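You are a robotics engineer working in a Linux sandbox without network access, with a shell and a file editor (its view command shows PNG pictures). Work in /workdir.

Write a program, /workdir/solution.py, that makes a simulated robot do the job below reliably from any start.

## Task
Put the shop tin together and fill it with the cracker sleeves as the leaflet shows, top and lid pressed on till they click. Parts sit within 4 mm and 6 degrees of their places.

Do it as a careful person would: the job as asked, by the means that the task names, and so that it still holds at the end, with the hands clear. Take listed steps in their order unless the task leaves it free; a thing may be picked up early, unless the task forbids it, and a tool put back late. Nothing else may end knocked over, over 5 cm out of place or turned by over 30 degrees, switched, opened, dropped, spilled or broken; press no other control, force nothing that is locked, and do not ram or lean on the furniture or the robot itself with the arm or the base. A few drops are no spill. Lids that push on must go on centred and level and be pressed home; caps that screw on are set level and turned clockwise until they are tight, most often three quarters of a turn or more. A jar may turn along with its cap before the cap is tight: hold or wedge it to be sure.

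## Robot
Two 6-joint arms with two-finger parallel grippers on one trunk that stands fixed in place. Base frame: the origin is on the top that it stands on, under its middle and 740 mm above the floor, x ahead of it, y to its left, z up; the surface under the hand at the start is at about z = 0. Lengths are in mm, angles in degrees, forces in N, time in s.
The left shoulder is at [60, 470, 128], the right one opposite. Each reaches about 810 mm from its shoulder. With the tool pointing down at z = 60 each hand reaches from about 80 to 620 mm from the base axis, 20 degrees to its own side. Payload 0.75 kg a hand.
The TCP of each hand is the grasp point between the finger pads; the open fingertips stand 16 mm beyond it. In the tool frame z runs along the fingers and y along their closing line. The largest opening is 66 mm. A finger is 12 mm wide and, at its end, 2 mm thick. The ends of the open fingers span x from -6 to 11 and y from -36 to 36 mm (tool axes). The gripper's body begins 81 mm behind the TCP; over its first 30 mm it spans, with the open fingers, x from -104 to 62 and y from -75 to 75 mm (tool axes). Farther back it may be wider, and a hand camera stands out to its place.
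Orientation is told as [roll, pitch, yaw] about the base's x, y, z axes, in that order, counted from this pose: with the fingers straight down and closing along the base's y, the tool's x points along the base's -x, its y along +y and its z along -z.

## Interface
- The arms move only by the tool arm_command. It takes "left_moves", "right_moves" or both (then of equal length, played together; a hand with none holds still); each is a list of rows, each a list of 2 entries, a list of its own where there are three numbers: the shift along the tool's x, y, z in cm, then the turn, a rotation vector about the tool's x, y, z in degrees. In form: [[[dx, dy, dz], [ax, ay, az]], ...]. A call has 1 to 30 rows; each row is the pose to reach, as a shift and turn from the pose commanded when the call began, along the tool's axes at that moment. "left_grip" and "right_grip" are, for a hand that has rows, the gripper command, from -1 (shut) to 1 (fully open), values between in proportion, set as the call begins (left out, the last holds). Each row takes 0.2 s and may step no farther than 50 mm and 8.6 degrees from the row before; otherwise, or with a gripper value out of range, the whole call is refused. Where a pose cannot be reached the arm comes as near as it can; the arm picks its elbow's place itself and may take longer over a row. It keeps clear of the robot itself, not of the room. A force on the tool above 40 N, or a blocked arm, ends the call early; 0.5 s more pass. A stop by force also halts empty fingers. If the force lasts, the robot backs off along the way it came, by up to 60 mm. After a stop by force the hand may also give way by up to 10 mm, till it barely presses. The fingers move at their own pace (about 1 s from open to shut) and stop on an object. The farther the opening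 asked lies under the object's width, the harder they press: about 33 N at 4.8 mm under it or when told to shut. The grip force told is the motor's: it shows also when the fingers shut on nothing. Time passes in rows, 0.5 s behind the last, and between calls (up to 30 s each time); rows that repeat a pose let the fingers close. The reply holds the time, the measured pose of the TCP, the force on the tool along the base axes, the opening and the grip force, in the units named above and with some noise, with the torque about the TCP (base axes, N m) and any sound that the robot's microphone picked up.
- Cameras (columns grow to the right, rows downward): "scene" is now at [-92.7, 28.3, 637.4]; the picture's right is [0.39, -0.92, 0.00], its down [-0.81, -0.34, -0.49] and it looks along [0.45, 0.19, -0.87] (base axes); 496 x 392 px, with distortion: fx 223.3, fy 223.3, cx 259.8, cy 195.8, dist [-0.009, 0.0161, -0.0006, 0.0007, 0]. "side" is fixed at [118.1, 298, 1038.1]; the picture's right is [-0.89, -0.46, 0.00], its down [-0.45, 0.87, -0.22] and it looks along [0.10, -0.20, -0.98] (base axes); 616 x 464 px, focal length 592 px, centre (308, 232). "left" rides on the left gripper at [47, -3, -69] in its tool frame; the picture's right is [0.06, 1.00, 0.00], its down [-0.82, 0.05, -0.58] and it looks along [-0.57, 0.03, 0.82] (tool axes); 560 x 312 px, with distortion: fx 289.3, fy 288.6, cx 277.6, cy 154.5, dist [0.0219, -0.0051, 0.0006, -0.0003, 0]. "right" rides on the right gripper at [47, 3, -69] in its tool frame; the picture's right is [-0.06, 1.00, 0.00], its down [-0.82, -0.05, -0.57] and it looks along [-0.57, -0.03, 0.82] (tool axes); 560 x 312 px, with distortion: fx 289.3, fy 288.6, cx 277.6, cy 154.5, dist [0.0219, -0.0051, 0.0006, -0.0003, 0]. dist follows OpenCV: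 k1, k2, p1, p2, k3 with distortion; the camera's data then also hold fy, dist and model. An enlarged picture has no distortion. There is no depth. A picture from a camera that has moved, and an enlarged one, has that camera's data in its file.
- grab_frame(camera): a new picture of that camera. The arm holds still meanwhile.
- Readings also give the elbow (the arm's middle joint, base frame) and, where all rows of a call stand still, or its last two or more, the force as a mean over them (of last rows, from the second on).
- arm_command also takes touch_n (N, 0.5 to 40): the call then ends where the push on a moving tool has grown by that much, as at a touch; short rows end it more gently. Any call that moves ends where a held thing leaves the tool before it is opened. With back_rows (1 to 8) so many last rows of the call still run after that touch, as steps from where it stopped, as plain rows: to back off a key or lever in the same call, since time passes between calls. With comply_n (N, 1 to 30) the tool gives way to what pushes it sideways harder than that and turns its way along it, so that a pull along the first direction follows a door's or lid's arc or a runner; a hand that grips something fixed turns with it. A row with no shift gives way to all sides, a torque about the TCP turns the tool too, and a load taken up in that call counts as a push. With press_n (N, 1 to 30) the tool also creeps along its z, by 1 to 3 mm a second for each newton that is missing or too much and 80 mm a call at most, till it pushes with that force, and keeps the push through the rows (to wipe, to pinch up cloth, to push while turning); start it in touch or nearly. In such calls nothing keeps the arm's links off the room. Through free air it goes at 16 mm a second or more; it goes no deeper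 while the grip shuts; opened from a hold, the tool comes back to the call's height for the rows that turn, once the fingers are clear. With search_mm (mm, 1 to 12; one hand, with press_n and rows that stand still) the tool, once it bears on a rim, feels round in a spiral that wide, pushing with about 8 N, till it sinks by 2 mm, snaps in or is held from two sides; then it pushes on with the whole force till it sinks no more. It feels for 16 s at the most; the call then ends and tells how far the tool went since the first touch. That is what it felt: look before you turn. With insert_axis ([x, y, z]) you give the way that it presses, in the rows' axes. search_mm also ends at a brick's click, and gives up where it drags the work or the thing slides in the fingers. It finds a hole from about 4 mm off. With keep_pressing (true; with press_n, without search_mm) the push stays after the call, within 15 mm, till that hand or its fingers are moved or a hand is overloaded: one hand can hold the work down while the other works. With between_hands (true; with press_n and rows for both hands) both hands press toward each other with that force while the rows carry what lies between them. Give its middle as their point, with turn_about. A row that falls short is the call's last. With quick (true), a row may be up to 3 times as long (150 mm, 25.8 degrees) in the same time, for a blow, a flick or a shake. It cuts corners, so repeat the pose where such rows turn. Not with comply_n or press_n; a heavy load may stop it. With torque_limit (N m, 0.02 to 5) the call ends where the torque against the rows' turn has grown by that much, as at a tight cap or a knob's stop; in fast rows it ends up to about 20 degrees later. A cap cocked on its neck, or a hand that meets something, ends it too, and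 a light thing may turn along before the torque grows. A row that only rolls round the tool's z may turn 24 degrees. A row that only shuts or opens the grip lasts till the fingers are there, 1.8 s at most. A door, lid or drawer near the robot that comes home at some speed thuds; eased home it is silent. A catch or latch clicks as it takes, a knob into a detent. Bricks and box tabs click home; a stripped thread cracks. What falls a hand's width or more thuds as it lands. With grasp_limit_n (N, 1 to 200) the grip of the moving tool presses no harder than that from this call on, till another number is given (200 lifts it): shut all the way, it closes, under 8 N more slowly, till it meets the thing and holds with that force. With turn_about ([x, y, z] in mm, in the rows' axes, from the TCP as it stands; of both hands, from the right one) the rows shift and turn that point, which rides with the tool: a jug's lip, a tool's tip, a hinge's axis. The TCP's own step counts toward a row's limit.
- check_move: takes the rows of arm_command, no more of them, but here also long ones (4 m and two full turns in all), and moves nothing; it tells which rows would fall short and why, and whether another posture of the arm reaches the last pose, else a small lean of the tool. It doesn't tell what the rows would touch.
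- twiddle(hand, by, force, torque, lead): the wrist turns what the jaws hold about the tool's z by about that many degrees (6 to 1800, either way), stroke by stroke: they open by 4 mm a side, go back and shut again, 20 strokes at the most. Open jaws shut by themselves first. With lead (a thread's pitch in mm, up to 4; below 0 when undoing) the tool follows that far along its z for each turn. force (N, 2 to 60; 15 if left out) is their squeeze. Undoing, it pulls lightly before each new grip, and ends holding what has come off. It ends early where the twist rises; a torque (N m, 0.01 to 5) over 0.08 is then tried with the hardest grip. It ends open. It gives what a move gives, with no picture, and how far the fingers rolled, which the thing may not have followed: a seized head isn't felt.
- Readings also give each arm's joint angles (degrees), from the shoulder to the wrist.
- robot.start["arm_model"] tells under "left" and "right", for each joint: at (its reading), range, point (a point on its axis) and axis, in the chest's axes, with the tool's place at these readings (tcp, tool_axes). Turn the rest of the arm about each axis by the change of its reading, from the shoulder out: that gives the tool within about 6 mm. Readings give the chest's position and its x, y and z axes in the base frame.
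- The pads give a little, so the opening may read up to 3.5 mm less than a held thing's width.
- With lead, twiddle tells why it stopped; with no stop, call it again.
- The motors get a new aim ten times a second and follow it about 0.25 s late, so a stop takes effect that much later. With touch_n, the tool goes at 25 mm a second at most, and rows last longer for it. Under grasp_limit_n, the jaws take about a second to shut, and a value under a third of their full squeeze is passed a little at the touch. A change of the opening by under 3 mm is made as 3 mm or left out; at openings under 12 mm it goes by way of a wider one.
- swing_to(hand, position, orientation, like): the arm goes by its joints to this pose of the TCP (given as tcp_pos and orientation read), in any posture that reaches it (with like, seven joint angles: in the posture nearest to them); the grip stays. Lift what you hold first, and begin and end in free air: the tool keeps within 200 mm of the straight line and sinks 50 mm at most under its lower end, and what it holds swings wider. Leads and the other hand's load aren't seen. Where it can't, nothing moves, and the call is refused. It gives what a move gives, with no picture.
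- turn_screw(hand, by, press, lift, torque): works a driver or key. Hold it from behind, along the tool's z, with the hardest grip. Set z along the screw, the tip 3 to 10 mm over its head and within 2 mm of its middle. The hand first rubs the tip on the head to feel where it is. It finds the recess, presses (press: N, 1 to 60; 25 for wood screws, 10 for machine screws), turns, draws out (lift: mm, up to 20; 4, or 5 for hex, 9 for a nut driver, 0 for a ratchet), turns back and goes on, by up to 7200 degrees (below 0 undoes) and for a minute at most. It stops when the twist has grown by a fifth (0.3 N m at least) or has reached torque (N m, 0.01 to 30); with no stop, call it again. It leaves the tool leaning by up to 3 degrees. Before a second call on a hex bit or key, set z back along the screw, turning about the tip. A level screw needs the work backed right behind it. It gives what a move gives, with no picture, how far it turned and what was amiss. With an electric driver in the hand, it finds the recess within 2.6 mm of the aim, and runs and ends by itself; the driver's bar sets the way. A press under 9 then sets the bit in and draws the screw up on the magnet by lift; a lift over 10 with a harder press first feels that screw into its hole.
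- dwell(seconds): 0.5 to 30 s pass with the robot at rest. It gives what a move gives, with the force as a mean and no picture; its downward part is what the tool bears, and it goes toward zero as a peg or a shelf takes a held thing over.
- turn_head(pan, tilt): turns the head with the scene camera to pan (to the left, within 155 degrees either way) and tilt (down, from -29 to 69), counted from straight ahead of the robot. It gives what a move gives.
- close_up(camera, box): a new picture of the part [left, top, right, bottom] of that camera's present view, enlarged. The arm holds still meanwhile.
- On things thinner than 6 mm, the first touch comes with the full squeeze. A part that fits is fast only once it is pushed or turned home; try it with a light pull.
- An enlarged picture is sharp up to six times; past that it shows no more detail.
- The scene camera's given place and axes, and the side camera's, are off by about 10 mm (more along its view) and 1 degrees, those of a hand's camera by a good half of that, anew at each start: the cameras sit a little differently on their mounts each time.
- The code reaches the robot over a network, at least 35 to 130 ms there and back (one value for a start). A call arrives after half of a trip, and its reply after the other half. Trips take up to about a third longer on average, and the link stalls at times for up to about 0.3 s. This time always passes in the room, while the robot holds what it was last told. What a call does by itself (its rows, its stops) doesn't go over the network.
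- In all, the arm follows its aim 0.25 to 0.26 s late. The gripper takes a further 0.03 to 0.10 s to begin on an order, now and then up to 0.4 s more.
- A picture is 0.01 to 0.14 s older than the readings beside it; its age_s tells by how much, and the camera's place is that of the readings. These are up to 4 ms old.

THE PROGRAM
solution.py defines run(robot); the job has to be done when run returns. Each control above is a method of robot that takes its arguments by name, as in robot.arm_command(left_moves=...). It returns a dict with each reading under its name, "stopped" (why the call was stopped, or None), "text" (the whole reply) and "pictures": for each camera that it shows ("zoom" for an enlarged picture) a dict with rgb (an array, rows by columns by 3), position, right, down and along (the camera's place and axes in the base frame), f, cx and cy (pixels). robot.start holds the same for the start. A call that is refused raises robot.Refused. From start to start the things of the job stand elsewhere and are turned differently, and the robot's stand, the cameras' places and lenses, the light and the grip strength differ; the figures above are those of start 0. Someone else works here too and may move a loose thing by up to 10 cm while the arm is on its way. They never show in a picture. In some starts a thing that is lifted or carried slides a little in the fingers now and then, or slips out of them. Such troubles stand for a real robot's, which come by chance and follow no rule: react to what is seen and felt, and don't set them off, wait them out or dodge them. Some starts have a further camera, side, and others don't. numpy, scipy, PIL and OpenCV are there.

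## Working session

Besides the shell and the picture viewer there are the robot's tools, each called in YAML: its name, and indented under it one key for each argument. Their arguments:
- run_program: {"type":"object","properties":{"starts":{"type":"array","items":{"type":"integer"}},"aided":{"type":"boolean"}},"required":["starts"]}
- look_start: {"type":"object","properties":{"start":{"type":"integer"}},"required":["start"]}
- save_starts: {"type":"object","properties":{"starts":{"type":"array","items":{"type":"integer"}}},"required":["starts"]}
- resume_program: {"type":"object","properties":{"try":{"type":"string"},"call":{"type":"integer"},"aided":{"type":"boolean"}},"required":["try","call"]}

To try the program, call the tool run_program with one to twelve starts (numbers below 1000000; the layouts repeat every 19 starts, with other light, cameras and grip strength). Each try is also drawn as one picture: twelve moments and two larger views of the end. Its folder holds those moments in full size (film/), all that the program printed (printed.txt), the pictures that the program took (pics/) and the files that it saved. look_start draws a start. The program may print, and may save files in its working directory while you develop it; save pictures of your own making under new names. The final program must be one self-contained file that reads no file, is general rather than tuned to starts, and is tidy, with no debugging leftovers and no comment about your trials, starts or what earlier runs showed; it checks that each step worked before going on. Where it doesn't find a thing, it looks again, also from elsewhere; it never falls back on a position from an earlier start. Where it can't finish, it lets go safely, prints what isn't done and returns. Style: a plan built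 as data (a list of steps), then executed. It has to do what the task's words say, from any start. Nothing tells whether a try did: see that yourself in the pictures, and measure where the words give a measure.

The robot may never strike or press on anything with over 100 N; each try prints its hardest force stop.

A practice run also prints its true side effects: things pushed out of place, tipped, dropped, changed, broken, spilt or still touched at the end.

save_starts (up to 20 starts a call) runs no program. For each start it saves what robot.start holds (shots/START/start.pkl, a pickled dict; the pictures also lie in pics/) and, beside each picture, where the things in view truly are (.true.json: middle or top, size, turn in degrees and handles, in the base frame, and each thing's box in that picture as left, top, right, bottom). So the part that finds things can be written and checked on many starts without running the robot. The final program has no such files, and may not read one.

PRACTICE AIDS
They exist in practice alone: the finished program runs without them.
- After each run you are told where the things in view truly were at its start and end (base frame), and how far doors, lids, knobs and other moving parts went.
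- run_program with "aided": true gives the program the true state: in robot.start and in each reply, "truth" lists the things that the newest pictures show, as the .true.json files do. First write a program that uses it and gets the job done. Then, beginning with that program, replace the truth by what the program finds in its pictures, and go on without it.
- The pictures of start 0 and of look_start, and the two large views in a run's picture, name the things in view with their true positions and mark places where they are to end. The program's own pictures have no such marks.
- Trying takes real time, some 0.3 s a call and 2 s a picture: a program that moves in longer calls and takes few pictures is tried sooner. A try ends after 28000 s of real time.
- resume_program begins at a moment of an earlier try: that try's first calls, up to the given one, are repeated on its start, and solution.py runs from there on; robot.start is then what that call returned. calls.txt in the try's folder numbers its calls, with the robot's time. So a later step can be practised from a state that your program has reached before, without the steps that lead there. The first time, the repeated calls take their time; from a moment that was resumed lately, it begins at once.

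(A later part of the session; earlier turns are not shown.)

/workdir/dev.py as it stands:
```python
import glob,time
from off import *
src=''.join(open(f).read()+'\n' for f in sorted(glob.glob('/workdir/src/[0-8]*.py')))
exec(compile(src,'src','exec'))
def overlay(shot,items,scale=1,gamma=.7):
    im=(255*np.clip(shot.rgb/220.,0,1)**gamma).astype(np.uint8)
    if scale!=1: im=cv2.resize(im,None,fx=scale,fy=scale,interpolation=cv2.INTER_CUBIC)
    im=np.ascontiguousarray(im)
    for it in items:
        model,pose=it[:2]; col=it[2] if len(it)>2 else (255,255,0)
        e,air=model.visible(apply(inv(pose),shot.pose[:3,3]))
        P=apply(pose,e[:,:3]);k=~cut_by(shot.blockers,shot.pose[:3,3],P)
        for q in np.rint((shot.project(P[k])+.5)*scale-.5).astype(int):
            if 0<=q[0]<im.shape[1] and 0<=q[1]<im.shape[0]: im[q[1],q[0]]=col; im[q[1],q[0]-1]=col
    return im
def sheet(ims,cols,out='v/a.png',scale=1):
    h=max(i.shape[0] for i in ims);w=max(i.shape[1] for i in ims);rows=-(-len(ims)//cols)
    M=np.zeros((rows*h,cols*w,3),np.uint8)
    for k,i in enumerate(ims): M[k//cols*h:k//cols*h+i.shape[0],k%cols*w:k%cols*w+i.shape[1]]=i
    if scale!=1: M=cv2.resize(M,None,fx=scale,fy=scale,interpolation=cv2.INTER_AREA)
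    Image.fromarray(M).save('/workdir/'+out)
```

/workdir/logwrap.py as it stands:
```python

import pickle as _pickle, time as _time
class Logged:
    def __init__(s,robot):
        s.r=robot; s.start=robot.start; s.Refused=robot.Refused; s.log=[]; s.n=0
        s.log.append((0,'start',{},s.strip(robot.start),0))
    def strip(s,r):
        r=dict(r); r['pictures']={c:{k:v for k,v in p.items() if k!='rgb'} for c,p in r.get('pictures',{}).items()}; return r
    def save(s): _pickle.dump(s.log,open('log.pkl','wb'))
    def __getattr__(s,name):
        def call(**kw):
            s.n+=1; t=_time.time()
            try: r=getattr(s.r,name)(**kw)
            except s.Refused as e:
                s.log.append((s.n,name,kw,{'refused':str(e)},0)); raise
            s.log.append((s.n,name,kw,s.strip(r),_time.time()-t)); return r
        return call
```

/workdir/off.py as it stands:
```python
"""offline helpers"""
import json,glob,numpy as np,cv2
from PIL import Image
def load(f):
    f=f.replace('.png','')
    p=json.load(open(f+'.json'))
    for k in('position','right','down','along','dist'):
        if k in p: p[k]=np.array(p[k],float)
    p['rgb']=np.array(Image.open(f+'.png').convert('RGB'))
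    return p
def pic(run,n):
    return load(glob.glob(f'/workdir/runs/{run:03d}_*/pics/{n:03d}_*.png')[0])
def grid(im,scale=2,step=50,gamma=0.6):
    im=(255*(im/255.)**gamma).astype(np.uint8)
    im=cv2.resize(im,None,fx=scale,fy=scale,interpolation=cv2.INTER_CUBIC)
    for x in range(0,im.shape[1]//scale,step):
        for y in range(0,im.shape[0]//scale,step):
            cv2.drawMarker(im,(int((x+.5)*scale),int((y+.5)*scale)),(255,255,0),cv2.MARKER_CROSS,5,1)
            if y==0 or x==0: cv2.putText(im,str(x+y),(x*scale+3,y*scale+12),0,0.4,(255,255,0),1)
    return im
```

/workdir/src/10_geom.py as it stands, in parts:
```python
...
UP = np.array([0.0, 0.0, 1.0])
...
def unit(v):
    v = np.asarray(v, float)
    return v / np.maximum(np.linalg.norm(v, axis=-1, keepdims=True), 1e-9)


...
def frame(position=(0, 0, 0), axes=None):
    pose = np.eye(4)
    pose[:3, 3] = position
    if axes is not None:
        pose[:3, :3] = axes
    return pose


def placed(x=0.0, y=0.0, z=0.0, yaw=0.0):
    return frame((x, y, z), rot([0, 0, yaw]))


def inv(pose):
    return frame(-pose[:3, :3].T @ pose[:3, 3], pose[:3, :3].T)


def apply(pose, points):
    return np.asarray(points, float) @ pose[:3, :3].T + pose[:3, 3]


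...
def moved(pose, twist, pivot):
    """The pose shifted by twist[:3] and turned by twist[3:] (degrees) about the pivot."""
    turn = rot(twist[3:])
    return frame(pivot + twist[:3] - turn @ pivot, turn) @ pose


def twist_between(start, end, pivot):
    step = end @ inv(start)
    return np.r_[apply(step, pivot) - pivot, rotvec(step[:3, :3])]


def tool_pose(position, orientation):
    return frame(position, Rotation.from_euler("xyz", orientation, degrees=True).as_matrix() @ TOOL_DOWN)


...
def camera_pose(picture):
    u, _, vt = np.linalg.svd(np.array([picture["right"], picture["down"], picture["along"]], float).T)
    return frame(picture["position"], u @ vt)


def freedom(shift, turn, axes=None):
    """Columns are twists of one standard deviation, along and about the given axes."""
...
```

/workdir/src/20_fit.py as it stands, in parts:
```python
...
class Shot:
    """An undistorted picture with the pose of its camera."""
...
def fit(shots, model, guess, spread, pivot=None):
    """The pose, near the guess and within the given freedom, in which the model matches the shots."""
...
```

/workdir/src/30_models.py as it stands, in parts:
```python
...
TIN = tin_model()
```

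```bash
cd /workdir; cat > t2.py <<'E'
from dev import *
import pickle,sys
for run in sorted(glob.glob('runs/005_*'))[1:2]:
    L=pickle.load(open(run+'/log.pkl','rb'))
    seen=set()
    for n,name,kw,r,dt in L:
        if name=='arm_command':
            h='left' if 'left_moves' in kw else 'right'
            extra=[l for l in r['text'].split('\n') if not l.startswith(('clock','left_','right_','chest','head'))]
            if extra or 70<n<110: print(n,h,len(kw[h+'_moves']),r['clock'],r[h+'_tcp_pos'],r[h+'_orientation'],r[h+'_joint angles'],str(extra)[:260])
    print({k:np.mean([l[4] for l in L if l[1]==k]).round(2) for k in('arm_command','close_up','dwell')})
    print(set(k for l in L for k in l[3]))
E
python3 t2.py | cut -c1-400
```

```text
1 left 14 3.4 [230.7, 438.3, 297.4] [-0.7, -0.1, -0.1] [9.8, -33.2, 0.0, 106.6, 0.7, 106.4, 9.9] ["left joints allow a turn about the tool's z of: [180.0, -160.0]"]
2 right 11 6.1 [233.1, -441.3, 300.8] [0.6, 0.2, -0.1] [8.8, -32.6, 0.0, 105.6, 0.6, 107.1, 9.0] ["right joints allow a turn about the tool's z of: [160.0, -180.0]"]
7 left 24 11.8 [414.6, 108.2, 256.3] [-0.4, 0.1, -124.7] [45.6, 42.5, 0.0, 18.0, -0.1, 119.8, -79.1] ['left hand out of reach, approached as far as the arm can: row 19 (row 19: the arm is stretched; short by 15.0 mm and 5.0 degrees)', "left joints allow a turn about the tool's z of: [90.0, -250.0]"]
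9 left 15 15.5 [140.3, 250.0, 234.5] [-3.3, -1.2, -46.0] [67.7, -25.2, 0.0, 113.5, 2.6, 89.4, 21.6] ["left joints allow a turn about the tool's z of: [190.0, -150.0]"]
11 left 11 18.4 [178.5, 6.8, 296.3] [-0.4, 4.1, 6.1] [73.9, 36.6, 0.0, 20.7, 5.0, 123.0, 82.7] ["left joints allow a turn about the tool's z of: [250.0, -90.0]"]
13 left 18 22.6 [359.4, 288.4, 262.9] [-4.1, 4.6, -98.1] [32.7, 2.4, 0.0, 80.7, -2.6, 102.6, -65.8] ["left joints allow a turn about the tool's z of: [100.0, -240.0]"]
15 left 15 26.2 [326.2, 135.6, 275.9] [-0.4, -0.3, -17.9] [51.4, 15.0, 0.0, 60.9, 0.2, 103.7, 33.5] ["left joints allow a turn about the tool's z of: [200.0, -140.0]"]
16 left 15 28.4 [310.7, 41.3, 277.9] [-0.7, 2.1, 29.1] [58.8, 42.4, 0.0, 13.4, 2.6, 123.5, 89.4] ['left hand out of reach, approached as far as the arm can: row 8 (row 8: joint 5 at its end (1 is at the shoulder); short by 17.0 mm and 7.0 degrees)', "left joints allow a turn about the tool's z of: [260.0, -80.0]"]
18 left 16 32.2 [200.0, 271.1, 246.5] [2.9, 2.4, -59.1] [57.3, -20.4, 0.0, 107.4, -3.0, 95.3, -2.1] ["left joints allow a turn about the tool's z of: [170.0, -170.0]"]
20 left 9 34.6 [388.0, 333.7, 213.0] [3.6, 1.5, -79.1] [24.5, -2.1, 0.0, 95.5, -3.4, 84.5, -54.4] ["left joints allow a turn about the tool's z of: [120.0, -230.0]"]
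22 left 7 36.6 [291.4, 380.2, 211.2] [5.3, 2.3, -82.8] [25.0, -23.1, 0.0, 116.5, -4.8, 83.4, -57.5] ["left joints allow a turn about the tool's z of: [110.0, -230.0]"]
24 left 12 39.6 [476.7, 172.8, 236.9] [3.4, 3.5, -145.3] [36.3, 31.7, 0.0, 42.0, -2.2, 101.9, -109.7] ["left joints allow a turn about the tool's z of: [60.0, -280.0]"]
26 left 12 42.7 [399.0, 396.3, 243.9] [-3.4, 0.8, -88.0] [12.2, 0.0, 0.0, 87.1, 0.0, 96.4, -75.7] ["left joints allow a turn about the tool's z of: [100.0, -250.0]"]
28 left 8 44.3 [514.4, 339.0, 305.7] [-0.1, 2.4, -110.9] [17.1, 36.7, 0.0, 18.2, -2.9, 124.9, -95.6] ['left hand out of reach, approached as far as the arm can: row 5 (row 5: joint 5 at its end (1 is at the shoulder); short by 20.0 mm and 3.0 degrees)', "left joints allow a turn about the tool's z of: [80.0, -270.0]"]
30 left 14 47.8 [256.0, 196.6, 191.6] [0.0, 1.0, -38.0] [54.2, -3.3, 0.0, 100.9, 0.3, 83.4, 16.1] ["left joints allow a turn about the tool's z of: [190.0, -160.0]"]
32 left 10 50.4 [384.3, 174.7, 304.9] [5.2, -3.0, -85.1] [43.2, 15.3, 0.0, 54.8, -2.0, 104.2, -42.4] ["left joints allow a turn about the tool's z of: [130.0, -210.0]"]
34 left 15 54.0 [324.4, 76.1, 319.3] [-3.1, -6.7, -7.0] [57.5, 27.7, 0.0, 32.0, -3.4, 113.6, 48.7] ["left joints allow a turn about the tool's z of: [220.0, -120.0]"]
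36 left 14 57.4 [286.1, 354.3, 271.8] [0.2, -2.1, -80.5] [25.9, -20.3, 0.0, 102.4, 1.5, 96.6, -54.4] ["left joints allow a turn about the tool's z of: [120.0, -230.0]"]
38 left 9 59.8 [392.5, 186.0, 266.1] [4.2, -2.6, -82.4] [41.2, 13.2, 0.0, 65.5, -1.5, 96.5, -41.4] ["left joints allow a turn about the tool's z of: [130.0, -210.0]"]
40 left 7 61.8 [317.6, 157.6, 192.8] [-0.7, -2.4, -56.3] [50.0, 7.4, 0.0, 87.5, 0.9, 82.8, -6.4] ["left joints allow a turn about the tool's z of: [160.0, -180.0]"]
42 left 8 64.0 [282.9, 264.9, 304.1] [3.7, 1.6, -53.3] [45.2, -8.5, 0.0, 85.0, -4.1, 104.6, -9.2] ["left joints allow a turn about the tool's z of: [160.0, -180.0]"]
44 left 9 66.4 [410.5, 403.2, 278.2] [-2.1, -1.2, -94.6] [10.0, 1.7, 0.0, 78.4, 1.4, 101.9, -84.4] ["left joints allow a turn about the tool's z of: [90.0, -260.0]"]
46 left 19 70.8 [208.8, 71.0, 252.8] [-3.2, 0.3, 10.5] [69.1, 11.5, 0.0, 70.5, 0.9, 95.0, 79.7] ["left joints allow a turn about the tool's z of: [250.0, -90.0]"]
48 left 7 72.4 [306.4, 57.5, 310.3] [-3.5, 1.3, 13.1] [58.2, 38.3, 0.0, 14.0, 3.0, 124.7, 73.0] ['left hand out of reach, approached as far as the arm can: row 4 (row 4: joint 5 at its end (1 is at the shoulder); short by 10.0 mm and 0.0 degrees)', "left joints allow a turn about the tool's z of: [240.0, -100.0]"]
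50 left 15 76.2 [232.8, 353.1, 200.3] [-1.4, 1.8, -64.2] [33.8, -26.9, 0.0, 121.2, 0.3, 88.0, -30.4] ["left joints allow a turn about the tool's z of: [140.0, -200.0]"]
52 left 15 79.8 [269.4, 341.0, 285.9] [2.9, 1.3, -142.0] [31.9, -22.4, 0.0, 101.4, -0.3, 97.9, -110.3] ["left joints allow a turn about the tool's z of: [60.0, -280.0]"]
53 left 4 81.1 [269.6, 341.0, 286.2] [2.9, 1.3, -142.0] [31.8, -22.4, 0.0, 101.3, -0.3, 97.9, -110.3] ["left joints allow a turn about the tool's z of: [60.0, -280.0]"]
56 left 4 84.7 [269.5, 341.1, 286.1] [2.4, 1.2, -142.0] [31.8, -22.1, 0.0, 101.1, -0.3, 98.3, -110.3] ["left joints allow a turn about the tool's z of: [60.0, -280.0]"]
59 left 4 88.0 [269.7, 340.9, 286.5] [2.5, 1.2, -142.0] [31.8, -22.1, 0.0, 101.0, -0.3, 98.3, -110.3] ["left joints allow a turn about the tool's z of: [60.0, -280.0]"]
62 left 22 94.6 [339.0, 520.7, 286.3] [-1.3, -2.5, -12.5] [-11.8, -14.6, 0.0, 94.5, 2.2, 98.3, -24.0] ["left joints allow a turn about the tool's z of: [150.0, -190.0]"]
63 right 16 98.3 [352.9, -155.8, 234.0] [4.1, -3.1, 83.7] [44.6, 14.2, 0.0, 70.2, 5.1, 95.8, -38.7] ["right joints allow a turn about the tool's z of: [210.0, -130.0]"]
65 right 8 100.5 [453.9, -265.2, 241.2] [-1.4, -1.7, 112.7] [26.8, 16.3, 0.0, 65.7, 1.6, 96.5, -85.8] ["right joints allow a turn about the tool's z of: [260.0, -80.0]"]
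67 right 24 103.9 [359.6, -42.4, 249.8] [1.5, -2.2, 26.2] [54.9, 44.5, 0.0, 15.7, 0.3, 117.2, 28.8] ['right hand out of reach, approached as far as the arm can: row 14 (row 14: joint 5 at its end (1 is at the shoulder); short by 18.0 mm and 7.0 degrees)', "right joints allow a turn about the tool's z of: [140.0, -200.0]"]
69 right 7 104.8 [368.5, -47.2, 249.9] [1.1, -2.7, 30.5] [53.9, 45.1, 0.0, 14.5, 0.0, 117.5, 23.4] ['right hand out of reach, approached as far as the arm can: row 1 (row 1: joint 5 at its end (1 is at the shoulder); short by 9.0 mm and 2.0 degrees)', "right joints allow a turn about the tool's z of: [150.0, -190.0]"]
71 right 19 108.8 [507.7, -146.7, 177.6] [-0.4, -0.2, 109.7] [35.8, 50.3, 0.0, 19.6, 0.1, 109.7, -73.9] ['right hand out of reach, approached as far as the arm can: row 13 (row 13: the arm is stretched; short by 14.0 mm and 6.0 degrees)', "right joints allow a turn about the tool's z of: [240.0, -100.0]", 'stops so far: 1, the hardest at 40 N', 'stopped in row 1
73 right 13 112.0 [350.9, -87.0, 148.2] [1.7, 3.1, 46.9] [52.0, 27.6, 0.0, 66.1, 1.9, 89.3, 4.9] ["right joints allow a turn about the tool's z of: [170.0, -180.0]", 'stops so far: 1, the hardest at 40 N']
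75 right 12 114.0 [452.5, -113.4, 220.9] [2.2, -2.2, 86.8] [41.1, 48.3, 0.0, 14.4, 3.5, 117.3, -44.2] ['right hand out of reach, approached as far as the arm can: row 7 (row 7: the arm is stretched; short by 25.0 mm and 7.0 degrees)', "right joints allow a turn about the tool's z of: [220.0, -130.0]", 'stops so far: 1, the hardest at 40 N']
77 right 7 116.2 [341.5, -169.5, 177.1] [-2.4, 0.1, 64.5] [48.0, 10.3, 0.0, 86.6, -2.4, 82.7, -16.2] ["right joints allow a turn about the tool's z of: [190.0, -160.0]", 'stops so far: 1, the hardest at 40 N']
79 right 7 118.2 [409.0, -97.5, 138.3] [-1.9, 1.2, 81.9] [47.8, 32.3, 0.0, 60.0, -2.3, 87.7, -34.1] ["right joints allow a turn about the tool's z of: [210.0, -140.0]", 'stops so far: 1, the hardest at 40 N']
81 right 21 120.2 [378.6, -3.2, 137.5] [-1.6, 0.4, 42.7] [56.2, 56.1, 0.0, 16.1, -1.5, 108.6, 13.0] ['right hand out of reach, approached as far as the arm can: row 6 (row 6: the arm is stretched; short by 4.0 mm and 1.0 degrees)', "right joints allow a turn about the tool's z of: [160.0, -180.0]", 'stops so far: 1, the hardest at 40 N']
83 right 17 121.0 [374.7, -4.7, 123.3] [-2.2, 2.9, 42.5] [56.5, 58.8, 0.0, 13.7, -1.6, 110.9, 13.3] ['right hand out of reach, approached as far as the arm can: row 1 (row 1: the arm is stretched; short by 32.0 mm and 7.0 degrees)', "right joints allow a turn about the tool's z of: [160.0, -180.0]", 'stops so far: 1, the hardest at 40 N']
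85 right 11 121.8 [376.4, -0.8, 121.5] [-2.6, 1.7, 40.4] [56.7, 59.3, 0.0, 13.0, -2.1, 110.1, 15.6] ['right hand out of reach, approached as far as the arm can: row 1 (row 1: the arm is stretched; short by 21.0 mm and 3.0 degrees)', "right joints allow a turn about the tool's z of: [160.0, -190.0]", 'stops so far: 1, the hardest at 40 N']
87 right 10 122.6 [374.6, 0.9, 125.9] [-2.1, 1.2, 40.7] [56.8, 57.8, 0.0, 15.2, -1.8, 108.8, 15.5] ['right hand out of reach, approached as far as the arm can: row 1 (row 1: the arm is stretched; short by 30.0 mm and 6.0 degrees)', "right joints allow a turn about the tool's z of: [160.0, -190.0]", 'stops so far: 1, the hardest at 40 N']
89 right 12 123.4 [372.6, 2.1, 124.1] [-2.2, 1.4, 40.3] [57.1, 58.0, 0.0, 15.1, -1.8, 108.9, 16.2] ['right hand out of reach, approached as far as the arm can: row 1 (row 1: the arm is stretched; short by 24.0 mm and 6.0 degrees)', "right joints allow a turn about the tool's z of: [150.0, -190.0]", 'stops so far: 1, the hardest at 40 N']
91 right 8 124.2 [372.6, 2.1, 124.0] [-2.2, 1.4, 40.2] [57.1, 58.0, 0.0, 15.1, -1.8, 108.9, 16.2] ['right hand out of reach, approached as far as the arm can: row 1 (row 1: the arm is stretched; short by 30.0 mm and 5.0 degrees)', "right joints allow a turn about the tool's z of: [150.0, -190.0]", 'stops so far: 1, the hardest at 40 N']
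93 right 11 127.1 [493.8, -206.6, 165.7] [2.2, 9.0, 82.2] [33.4, 39.4, 0.0, 42.9, -5.6, 105.3, -49.8] ["right joints allow a turn about the tool's z of: [220.0, -120.0]", 'stops so far: 1, the hardest at 40 N']
95 right 13 128.2 [515.0, -186.9, 182.7] [0.3, 6.8, 88.3] [33.9, 51.9, 0.0, 15.7, -6.1, 116.5, -56.9] ['right hand out of reach, approached as far as the arm can: row 2 (row 2: the arm is stretched; short by 27.0 mm and 6.0 degrees)', "right joints allow a turn about the tool's z of: [230.0, -110.0]", 'stops so far: 1, the hardest at 40 N']
97 right 5 129.0 [520.3, -183.6, 163.4] [0.8, 7.3, 88.7] [33.9, 53.7, 0.0, 16.0, -6.1, 115.0, -57.2] ['right hand out of reach, approached as far as the arm can: row 1 (row 1: the arm is stretched; short by 19.0 mm and 6.0 degrees)', "right joints allow a turn about the tool's z of: [230.0, -110.0]", 'stops so far: 1, the hardest at 40 N']
99 right 16 130.4 [517.4, -183.3, 126.3] [4.4, 10.0, 89.6] [34.2, 55.3, 0.0, 20.7, -6.2, 113.2, -57.1] ["right joints allow a turn about the tool's z of: [230.0, -110.0]", 'stops so far: 2, the hardest at 40 N', 'stopped in row 1 (right hand): the force on the tool passed its limit at 40 N (the readings are from after the stop); the commanded pose is now the me
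101 right 11 131.4 [515.3, -184.8, 126.3] [5.1, 10.4, 90.3] [34.2, 55.4, 0.0, 20.6, -6.3, 113.9, -57.7] ['right hand out of reach, approached as far as the arm can: row 1 (row 1: the arm is stretched; short by 27.0 mm and 6.0 degrees)', "right joints allow a turn about the tool's z of: [230.0, -110.0]", 'stops so far: 3, the hardest at 40 N', 'stopped in row 2 (
103 right 8 133.7 [406.3, -199.3, 251.9] [-2.1, 17.3, 64.3] [41.9, 30.4, 0.0, 42.9, -10.0, 121.5, -27.0] ["right joints allow a turn about the tool's z of: [200.0, -140.0]", 'stops so far: 3, the hardest at 40 N']
105 right 6 135.4 [373.0, -250.3, 185.8] [-0.6, 14.9, 61.6] [38.4, 13.8, 0.0, 81.2, -6.5, 98.5, -23.6] ["right joints allow a turn about the tool's z of: [190.0, -150.0]", 'stops so far: 3, the hardest at 40 N']
107 right 16 139.2 [418.9, -265.8, 280.2] [12.7, 1.5, 149.8] [33.0, 20.8, 0.0, 52.3, -7.9, 117.4, -119.7] ["right joints allow a turn about the tool's z of: [290.0, -50.0]", 'stops so far: 3, the hardest at 40 N']
108 right 4 140.6 [419.1, -265.8, 280.3] [12.7, 1.5, 149.8] [33.0, 20.8, 0.0, 52.2, -7.9, 117.4, -119.7] ["right joints allow a turn about the tool's z of: [290.0, -50.0]", 'stops so far: 3, the hardest at 40 N']
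111 right 4 144.1 [419.8, -266.1, 280.5] [13.0, 1.6, 149.7] [33.0, 21.2, 0.0, 51.7, -8.2, 117.9, -119.7] ["right joints allow a turn about the tool's z of: [290.0, -50.0]", 'stops so far: 3, the hardest at 40 N']
114 right 4 147.3 [419.9, -266.2, 280.2] [13.0, 1.6, 149.7] [33.0, 21.2, 0.0, 51.7, -8.1, 117.8, -119.7] ["right joints allow a turn about the tool's z of: [290.0, -50.0]", 'stops so far: 3, the hardest at 40 N']
117 right 22 152.7 [511.6, -395.4, 290.3] [-5.8, 9.7, 46.9] [13.8, 30.2, 0.0, 34.4, -11.8, 119.9, -39.1] ["right joints allow a turn about the tool's z of: [210.0, -130.0]", 'stops so far: 4, the hardest at 40 N', 'stopped in row 17 (right hand): the force on the tool passed its limit at 40 N (the readings are from after the stop); the commanded pose is now the m
{'arm_command': np.float64(1.65), 'close_up': np.float64(0.52), 'dwell': np.float64(0.98)}
{'arm_model', '1.47 times; it has an f, cx and cy of its own', '3.51 times; it has an f, cx and cy of its own', '2.31 times; it has an f, cx and cy of its own', 'right_orientation', '1.66 times; it has an f, cx and cy of its own', '1.98 times; it has an f, cx and cy of its own', '1.59 times; it has an f, cx and cy of its own', '1.77 times; it has an f, cx and cy of its own', '1.76 times; it has an
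```

```bash
cd /workdir
cat > src/15_arm.py <<'E'
# ---------------------------------------------------------------- kinematics

JOINTS = [0, 1, 3, 4, 5, 6]


class Chain:
    """Forward and inverse kinematics of one arm, built from the robot's own arm model."""

    def __init__(self, model, chest):
        self.zero = np.array(model["at"])[JOINTS]
        self.low, self.high = np.array(model["range"])[JOINTS].T
        self.points = apply(chest, np.array(model["point"])[JOINTS])
        self.axes = unit(np.array(model["axis"])[JOINTS] @ chest[:3, :3].T)
        u, _, vt = np.linalg.svd(np.array(model["tool_axes"]).T)
        self.tool = chest @ frame(model["tcp"], u @ vt)

    def forward(self, angles):
        """The tool's pose, and a point on and the direction of each joint's axis."""
        pose, points, axes = np.eye(4), [], []
        for point, axis, turn in zip(self.points, self.axes, np.asarray(angles) - self.zero):
            points.append(apply(pose, point))
            axes.append(pose[:3, :3] @ axis)
            pose = pose @ moved(np.eye(4), np.r_[0, 0, 0, axis * turn], point)
        return pose @ self.tool, np.array(points), np.array(axes)

    def jacobian(self, angles):
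        """The twist about the TCP for one degree of each joint."""
        tool, points, axes = self.forward(angles)
        return np.hstack([np.radians(np.cross(axes, tool[:3, 3] - points)), axes]).T

E
cat > t3.py <<'E'
from dev import *
import pickle,sys
D={}
for run in sorted(glob.glob('runs/005_*')):
    L=pickle.load(open(run+'/log.pkl','rb'));s=L[0][3]
    tin=[t for t in s['truth'] if t['name']=='blue shop tin'][0];G=placed(*tin['centre'][:2],0,tin['yaw'])
    last=None;ims=[]
    for n,name,kw,r,dt in L:
        if name=='arm_command': last=r
        if name=='close_up' and kw['camera']!='scene' and kw['box']!=[0,0,560,312]:
            h=kw['camera'];p=load(f'{run}/pics/{n:03d}_zoom');sh=Shot(p,camera_pose(p),[1,1,1])
            if run.endswith('1') and h=='right': continue
            F=fit([sh],TIN,G,freedom(7,2.7),pivot=sh.pose[:3,3]+80*sh.pose[:3,2])
            D.setdefault((run,h),[]).append(dict(n=n,q=np.array(last[h+'_joint angles'])[JOINTS],tool=tool_pose(last[h+'_tcp_pos'],last[h+'_orientation']),cam=sh.pose,F=tuple(F),G=G,start=s))
            ims.append(overlay(sh,[(TIN,F.pose)]))
    for h in('left','right'):
        if (run,h) in D: print(run,h,[round(d['F'][1],2) for d in D[run,h]])
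    sheet(ims,7,'v/'+run[5:]+'.png',.42)
pickle.dump(D,open('cal.pkl','wb'))
E
python3 t3.py
```

```text
Traceback (most recent call last):
  File "/workdir/t3.py", line 11, in <module>
    h=kw['camera'];p=load(f'{run}/pics/{n:03d}_zoom');sh=Shot(p,camera_pose(p),[1,1,1])
                     ~~~~^^^^^^^^^^^^^^^^^^^^^^^^^^^^
  File "/workdir/off.py", line 6, in load
    p=json.load(open(f+'.json'))
                ~~~~^^^^^^^^^^^
FileNotFoundError: [Errno 2] No such file or directory: 'runs/005_start0/pics/008_zoom.json'
```

```bash
cd /workdir; ls runs/005_start0/pics | grep png | tr '\n' ' ' | cut -c1-400; head -12 runs/005_start0/calls.txt; python3 -c "
import pickle
L=pickle.load(open('runs/005_start0/log.pkl','rb'))
for l in L[1:11]: print(l[0],l[1],list(l[3]['pictures']))"
```

```text
000_left.png 000_right.png 000_scene.png 000_side.png 005_scene.png 006_zoom.png 007_zoom.png 009_zoom.png 012_zoom.png 014_zoom.png 017_zoom.png 020_zoom.png 024_zoom.png 027_zoom.png 029_zoom.png 031_zoom.png 034_zoom.png 036_zoom.png 039_zoom.png 041_zoom.png 044_zoom.png 046_zoom.png 050_zoom.png 053_zoom.png 055_zoom.png 058_zoom.png 060_zoom.png 063_zoom.png 065_zoom.png 070_zoom.png 074_zoo
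1 2.8 s arm_command
2 6.2 s arm_command
3 7.6 s turn_head
4 7.6 s grab_frame
5 7.8 s close_up
6 7.8 s close_up
7 11.2 s arm_command
8 11.3 s close_up
9 15.1 s arm_command
10 15.2 s close_up
11 19.0 s arm_command
12 19.1 s close_up
1 arm_command []
2 arm_command []
3 turn_head []
4 grab_frame ['scene']
5 close_up ['zoom']
6 close_up ['zoom']
7 arm_command []
8 close_up ['zoom']
9 arm_command []
10 close_up ['zoom']
```

```bash
cd /workdir; cat >> dev.py <<'E'
import pickle
def read_log(run):
    L=pickle.load(open(run+'/log.pkl','rb'))
    files=[f for f in sorted(glob.glob(run+'/pics/*.png'),key=lambda f:int(f.split('/')[-1].split('_')[0])) if '/000_' not in f];k=0
    for l in L[1:]:
        for c in l[3].get('pictures',{}):
            l[3]['file']=files[k];k+=1
    return L
E
sed -i "s/L=pickle.load(open(run+'\/log.pkl','rb'))/L=read_log(run)/; s/load(f'{run}\/pics\/{n:03d}_zoom')/load(r['file'])/" t3.py; python3 t3.py
cat > t4.py <<'E'
from dev import *
D=pickle.load(open('cal.pkl','rb'))
np.set_printoptions(linewidth=200,suppress=True,precision=2)
for (run,h),ds in D.items():
    s=ds[0]['start'];ch=Chain(s['arm_model'][h],frame(s['chest position'],np.array(s['chest axes']).T))
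    A=[];b=[];fk=[]
    for d in ds:
        pose,score,cnt,info=d['F']
        if score<.4: continue
        T,P,AX=ch.forward(d['q']);fk.append(twist_between(T,d['tool'],T[:3,3]))
        true=d['G']@inv(pose)@d['cam'];c=d['tool'][:3,3]
        b.append(twist_between(d['cam'],true,c));J=ch.jacobian(d['q']);R=d['tool'][:3,:3]
        M=np.zeros((6,6));M[:3,:3]=R;M[3:,3:]=R
        def lever(j,p): return np.cross(p-P[j],-UP)@AX[j]/300
        g=np.c_[J[:,1]*lever(1,P[2]),J[:,1]*lever(1,P[4]),J[:,2]*lever(2,P[4]),J[:,4]*lever(4,c),J[:,3]*lever(3,c)]
        tw=np.c_[np.eye(6)[:,:2],np.r_[np.radians(np.cross(UP,c-d['G'][:3,3])),UP]]
        A.append(np.c_[J,M,tw,g])
    A=np.array(A);b=np.array(b)
    print(run,h,len(b),'fk err',np.abs(fk).max(0),'\n  raw mean',b.mean(0),'sd',b.std(0))
    for name,pr in(('off',[3]*6+[4,4,4,.6,.6,.6]+[.4]*3+[1e-4]*5),('grav',[3]*6+[4,4,4,.6,.6,.6]+[.4]*3+[1]*3+[3,3])):
        w=1/np.array([.5,.5,.5,.15,.15,.15]);a=(A*w[:,None]).reshape(-1,A.shape[2]);y=(b*w).ravel()
        x=np.linalg.solve(a.T@a+np.diag(1/np.array(pr)**2),a.T@y);r=b-A@x
        print('  ',name,x,'res',r.std(0))
E
python3 t4.py
```

```text
runs/005_start0 left [0.61, 0.46, 0.52, 0.65, 0.57, 0.75, 0.61, 0.23, 0.68, 0.4, 0.45, 0.44, 0.51, 0.35, 0.37, 0.67, 0.32, 0.39, 0.44, 0.54, 0.5, 0.6]
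runs/005_start0 right [0.46, 0.48, 0.44, 0.29, 0.55, 0.56, 0.65, 0.45, 0.51, 0.42, 0.52, 0.24, 0.57, 0.41, 0.42, 0.42, 0.3, 0.6, 0.63, 0.54, 0.36, 0.32]
runs/005_start1 left [0.43, 0.6, 0.64, 0.57, 0.59, 0.52, 0.49, 0.58, 0.48, 0.59, 0.56, 0.34, 0.48, 0.77, 0.61, 0.41, 0.46, 0.46, 0.5, 0.38, 0.67, 0.29]
runs/005_start7 left [0.34, 0.45, 0.39, 0.54, 0.53, 0.29, 0.44, 0.55, 0.38, 0.52, 0.49, 0.42, 0.62, 0.41, 0.63, 0.43, 0.55, 0.55, 0.57, 0.57, 0.59, 0.43]
runs/005_start7 right [0.63, 0.55, 0.4, 0.44, 0.48, 0.55, 0.59, 0.56, 0.64, 0.64, 0.47, 0.57, 0.53, 0.37, 0.46, 0.54, 0.45, 0.53, 0.45, 0.56, 0.52, 0.52]
runs/005_start0 left 16 fk err [0.47 0.55 0.64 0.1  0.1  0.07] 
  raw mean [ 2.2  -7.06  3.16  1.2  -2.63  1.63] sd [3.38 1.31 1.38 1.15 0.46 0.62]
   off [ 1.65  0.45 -0.68 -3.03 -1.19  1.82 -3.99  1.03 -2.54  0.26  0.13 -0.06  0.11 -0.4   0.86  0.    0.   -0.    0.    0.  ] res [0.6  0.37 0.51 0.16 0.1  0.09]
   grav [ 1.64  0.23 -0.47 -3.03 -1.18  1.86 -3.97  0.95 -2.17  0.26  0.16 -0.05  0.23 -0.59  0.81  0.02  0.1  -0.17  0.64  0.77] res [0.58 0.31 0.48 0.15 0.1  0.09]
runs/005_start0 right 17 fk err [0.43 0.38 0.59 0.12 0.13 0.13] 
  raw mean [  6.98  -0.55 -12.32  -1.27   0.25  -3.24] sd [5.17 4.5  2.74 0.62 0.36 0.12]
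   off [-0.37 -0.04  0.25 -0.42  0.86  3.25 -7.88 -0.92 11.45  0.24  0.33  0.17  0.14  0.14  0.65 -0.   -0.    0.    0.   -0.  ] res [0.72 1.13 2.64 0.56 0.31 0.08]
   grav [-0.37 -1.1  -0.02 -0.42  0.93  3.27 -7.79 -0.89 11.76  0.23  0.32  0.15  0.12  0.09  0.65 -1.08  1.14  0.15  1.47 -0.67] res [0.63 1.16 2.62 0.54 0.32 0.08]
runs/005_start1 left 19 fk err [0.42 0.69 0.66 0.11 0.09 0.12] 
  raw mean [ 2.33  2.64  8.45 -1.3   2.47  0.55] sd [1.79 3.25 0.93 0.84 0.47 0.79]
   off [-1.57 -0.    0.09  2.89  0.97  0.48 -1.36  1.1  -9.1   0.02  0.04 -0.02  0.13 -0.04 -0.82  0.    0.   -0.    0.   -0.  ] res [1.32 0.94 0.69 0.16 0.09 0.24]
   grav [-1.57  0.16  0.2   2.89  0.95  0.49 -1.4   1.11 -9.02  0.04  0.05 -0.03  0.19 -0.13 -0.83  0.27 -0.24 -0.06  0.36 -0.41] res [1.32 0.93 0.66 0.16 0.09 0.24]
runs/005_start7 left 18 fk err [0.43 0.27 0.7  0.13 0.09 0.09] 
  raw mean [  3.62   4.05 -12.65   1.83   0.46   1.54] sd [3.5  1.08 0.76 0.33 0.45 0.32]
   off [-0.51  0.37 -0.6  -0.42  1.5   1.7  -0.6  -3.01 13.65  0.    0.91 -0.07  0.    0.22 -0.84 -0.   -0.    0.    0.   -0.  ] res [2.68 0.56 0.84 0.1  0.29 0.34]
   grav [-0.53  0.59 -0.67 -0.35  1.39  1.73 -0.71 -3.32 12.91  0.    0.9  -0.07 -0.27  0.79 -0.89 -0.15 -0.08  0.09  0.15 -3.84] res [2.49 0.62 0.75 0.15 0.34 0.34]
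runs/005_start7 right 20 fk err [0.51 0.35 0.68 0.1  0.09 0.12] 
  raw mean [ 3.92  4.23 -1.43 -2.69 -1.9   4.55] sd [8.68 4.52 4.4  1.1  0.68 0.67]
   off [ 0.66  0.89 -1.44 -3.13  1.85 -4.86 -9.63  2.42  2.85  0.21  0.63 -0.17 -0.14 -0.22 -0.34  0.    0.   -0.   -0.   -0.  ] res [1.85 2.18 3.62 0.44 0.27 0.23]
   grav [ 0.64 -0.28 -1.14 -3.11  1.8  -4.88 -9.67  2.47  2.99  0.23  0.68 -0.17  0.01  0.13 -0.34 -0.56  0.97 -0.17  0.02 -0.93] res [1.76 2.19 3.59 0.46 0.23 0.23]
```

View /workdir/v/005_start7.png

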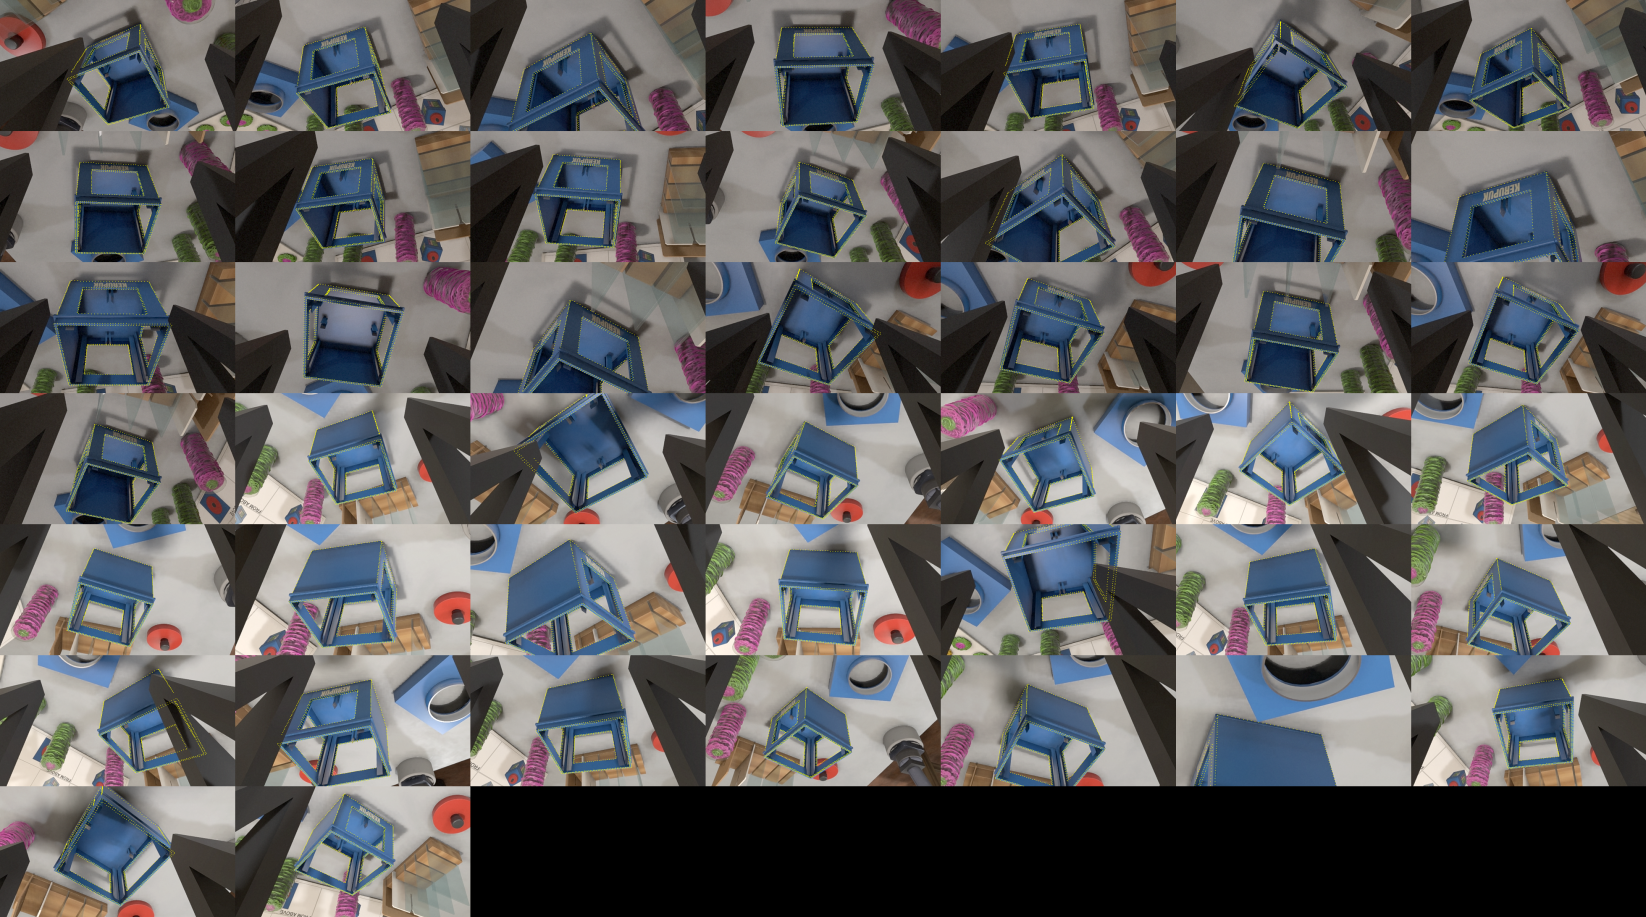

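```bash
cd /workdir; cat > t4.py <<'E'
from dev import *
D=pickle.load(open('cal.pkl','rb'))
np.set_printoptions(linewidth=200,suppress=True,precision=2)
for (run,h),ds in D.items():
    s=ds[0]['start'];ch=Chain(s['arm_model'][h],frame(s['chest position'],np.array(s['chest axes']).T))
    L=read_log(run);p=load([l[3]['file'] for l in L if l[1]=='close_up'][0])
    ds=[d for d in ds if d['F'][1]>.3]
    def model(x,d,grav):
        T,P,AX=ch.forward(d['q']);c=T[:3,3]
        lever=lambda j,p: np.cross(p-P[j],-UP)@AX[j]/300
        dq=x[:6].copy()
        if grav: dq+=[0,x[15]*lever(1,P[2])+x[16]*lever(1,P[4]),x[17]*lever(2,P[4]),x[18]*lever(3,c),x[19]*lever(4,c),0]
        tool=ch.forward(d['q']+dq)[0]@inv(T)@d['tool']
        mount=inv(d['tool'])@d['cam']
        return tool@moved(mount,x[6:12],mount[:3,3])
    def errs(x,d,grav):
        G=d['G']@placed(x[12],x[13],0,x[14])
        pred=d['cam']@inv(model(x,d,grav))@G
        return twist_between(d['F'][0],pred,d['cam'][:3,3]+80*d['cam'][:3,2]),pred
    from scipy.optimize import least_squares
    for grav in(0,1):
        pr=np.array([3]*6+[6,6,8,.6,.6,.6]+[.4]*3+[1,1,1,3,3])
        for it in range(3):
            if it==0: w=np.ones(len(ds));x=np.zeros(20)
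            Ws=[]
            for d in ds:
                C=np.linalg.inv(d['F'][3]+1e-3*np.eye(6))+np.diag([.2]*3+[.05]*3)**2
                Ws.append(np.linalg.cholesky(np.linalg.inv(C)).T)
            f=lambda x:np.r_[np.concatenate([wi*W@errs(x,d,grav)[0] for d,W,wi in zip(ds,Ws,w)]),x/pr]
            x=least_squares(f,x,max_nfev=8).x
            chi=np.array([np.linalg.norm(W@errs(x,d,grav)[0]) for d,W in zip(ds,Ws)]);w=1/(1+(chi/(2*np.median(chi)))**4)
        e=np.array([twist_between(d['F'][0],errs(x,d,grav)[1],d['G'][:3,3]+[0,0,100]) for d in ds])
        print(run[5:],h,x[:6],x[6:12],x[15:] if grav else '','med|e|',np.median(abs(e),0),np.median(chi).round(1))
E
python3 t4.py
```

```text
005_start0 left [ 1.69  0.47 -0.58 -3.11 -1.29  1.8 ] [-4.01  1.56 -2.95  0.25  0.11 -0.03]  med|e| [0.15 0.21 0.22 0.12 0.11 0.06] 1.2
005_start0 left [ 1.7   0.23 -0.49 -3.12 -1.26  1.76] [-3.9   1.69 -2.6   0.27  0.09 -0.03] [-0.37  0.3  -0.18  0.35  0.25] med|e| [0.17 0.16 0.18 0.11 0.12 0.06] 1.1
005_start0 right [-0.37  0.1  -0.22 -0.28  1.25  3.48] [-8.07  0.86 12.52  0.47  0.39  0.13]  med|e| [0.36 0.53 0.78 0.14 0.08 0.05] 2.7
005_start0 right [-0.36  0.1   1.87 -0.3   0.84  3.41] [-7.99  0.51 10.47  0.48  0.35  0.15] [-0.12  0.   -1.68 -1.06 -0.08] med|e| [0.29 0.43 0.5  0.14 0.12 0.06] 2.2
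005_start1 left [-1.43  0.03 -0.16  2.82  1.16  0.61] [-1.36  1.1  -8.03  0.03  0.05 -0.03]  med|e| [0.15 0.16 0.27 0.06 0.09 0.03] 1.0
005_start1 left [-1.43  0.09  0.06  2.82  1.11  0.61] [-1.37  1.1  -8.28  0.04  0.04 -0.03] [ 0.03 -0.06 -0.17 -0.33 -0.05] med|e| [0.11 0.19 0.29 0.06 0.09 0.04] 1.0
005_start7 left [-0.4   0.08 -0.25 -0.55  1.4   1.96] [-2.49 -3.45 12.77  0.04  1.02 -0.  ]  med|e| [0.16 0.35 0.24 0.14 0.14 0.06] 1.3
005_start7 left [-0.41  0.14 -0.75 -0.53  1.47  1.94] [-2.43 -3.54 12.91  0.03  0.99 -0.01] [-0.15  0.05  0.37 -0.4  -0.1 ] med|e| [0.14 0.32 0.21 0.13 0.13 0.05] 1.3
005_start7 right [ 0.91  0.75 -1.3  -3.23  1.69 -4.56] [-10.64   1.96   4.12   0.22   0.61  -0.21]  med|e| [0.57 0.27 0.44 0.09 0.14 0.06] 2.8
005_start7 right [ 0.91  0.8   0.24 -3.21  1.49 -4.51] [-10.68   2.13   3.25   0.26   0.62  -0.2 ] [ 0.09 -0.12 -1.3   0.31 -0.65] med|e| [0.52 0.32 0.47 0.06 0.14 0.06] 2.8
```

```bash
cd /workdir
cat > t5.py <<'E'
from dev import *
ims=[];lf=[]
for run in sorted(glob.glob('runs/005_*')):
    L=read_log(run)
    lf.append(load([l[3]['file'] for l in L if l[1]=='close_up'][1])['rgb'])
    for n,name,kw,r,dt in L:
        if name=='dwell': last=r
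        if name=='close_up' and kw['box']==[0,0,560,312]:
            p=load(r['file']);print(r['file'],kw['camera'],last[kw['camera']+'_opening'],p['f'],p['cx'],p['cy'],p['rgb'].shape)
            ims.append((255*(p['rgb']/255)**.6).astype(np.uint8))
sheet(ims[:6]+ims[12:],3);sheet(lf,3,'v/b.png')
E
python3 t5.py
```

```text
runs/005_start0/pics/070_zoom.png left 66.0 290.2 277.4 154.5 (312, 560, 3)
runs/005_start0/pics/074_zoom.png left 23.3 290.2 277.4 154.5 (312, 560, 3)
runs/005_start0/pics/077_zoom.png left 0.0 290.2 277.4 154.5 (312, 560, 3)
runs/005_start0/pics/137_zoom.png right 66.0 290.2 277.4 154.5 (312, 560, 3)
runs/005_start0/pics/140_zoom.png right 22.8 290.2 277.4 154.5 (312, 560, 3)
runs/005_start0/pics/143_zoom.png right 0.0 290.2 277.4 154.5 (312, 560, 3)
runs/005_start1/pics/067_zoom.png left 65.9 290.2 277.4 154.5 (312, 560, 3)
runs/005_start1/pics/071_zoom.png left 23.4 290.2 277.4 154.5 (312, 560, 3)
runs/005_start1/pics/074_zoom.png left 0.0 290.2 277.4 154.5 (312, 560, 3)
runs/005_start1/pics/130_zoom.png right 65.9 290.2 277.4 154.5 (312, 560, 3)
runs/005_start1/pics/133_zoom.png right 22.7 290.2 277.4 154.5 (312, 560, 3)
runs/005_start1/pics/137_zoom.png right 0.0 290.2 277.4 154.5 (312, 560, 3)
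runs/005_start7/pics/068_zoom.png left 66.0 290.2 277.4 154.5 (312, 560, 3)
runs/005_start7/pics/071_zoom.png left 23.2 290.2 277.4 154.5 (312, 560, 3)
runs/005_start7/pics/075_zoom.png left 0.0 290.2 277.4 154.5 (312, 560, 3)
runs/005_start7/pics/133_zoom.png right 66.0 290.2 277.4 154.5 (312, 560, 3)
runs/005_start7/pics/136_zoom.png right 23.2 290.2 277.4 154.5 (312, 560, 3)
runs/005_start7/pics/140_zoom.png right 0.0 290.2 277.4 154.5 (312, 560, 3)
```

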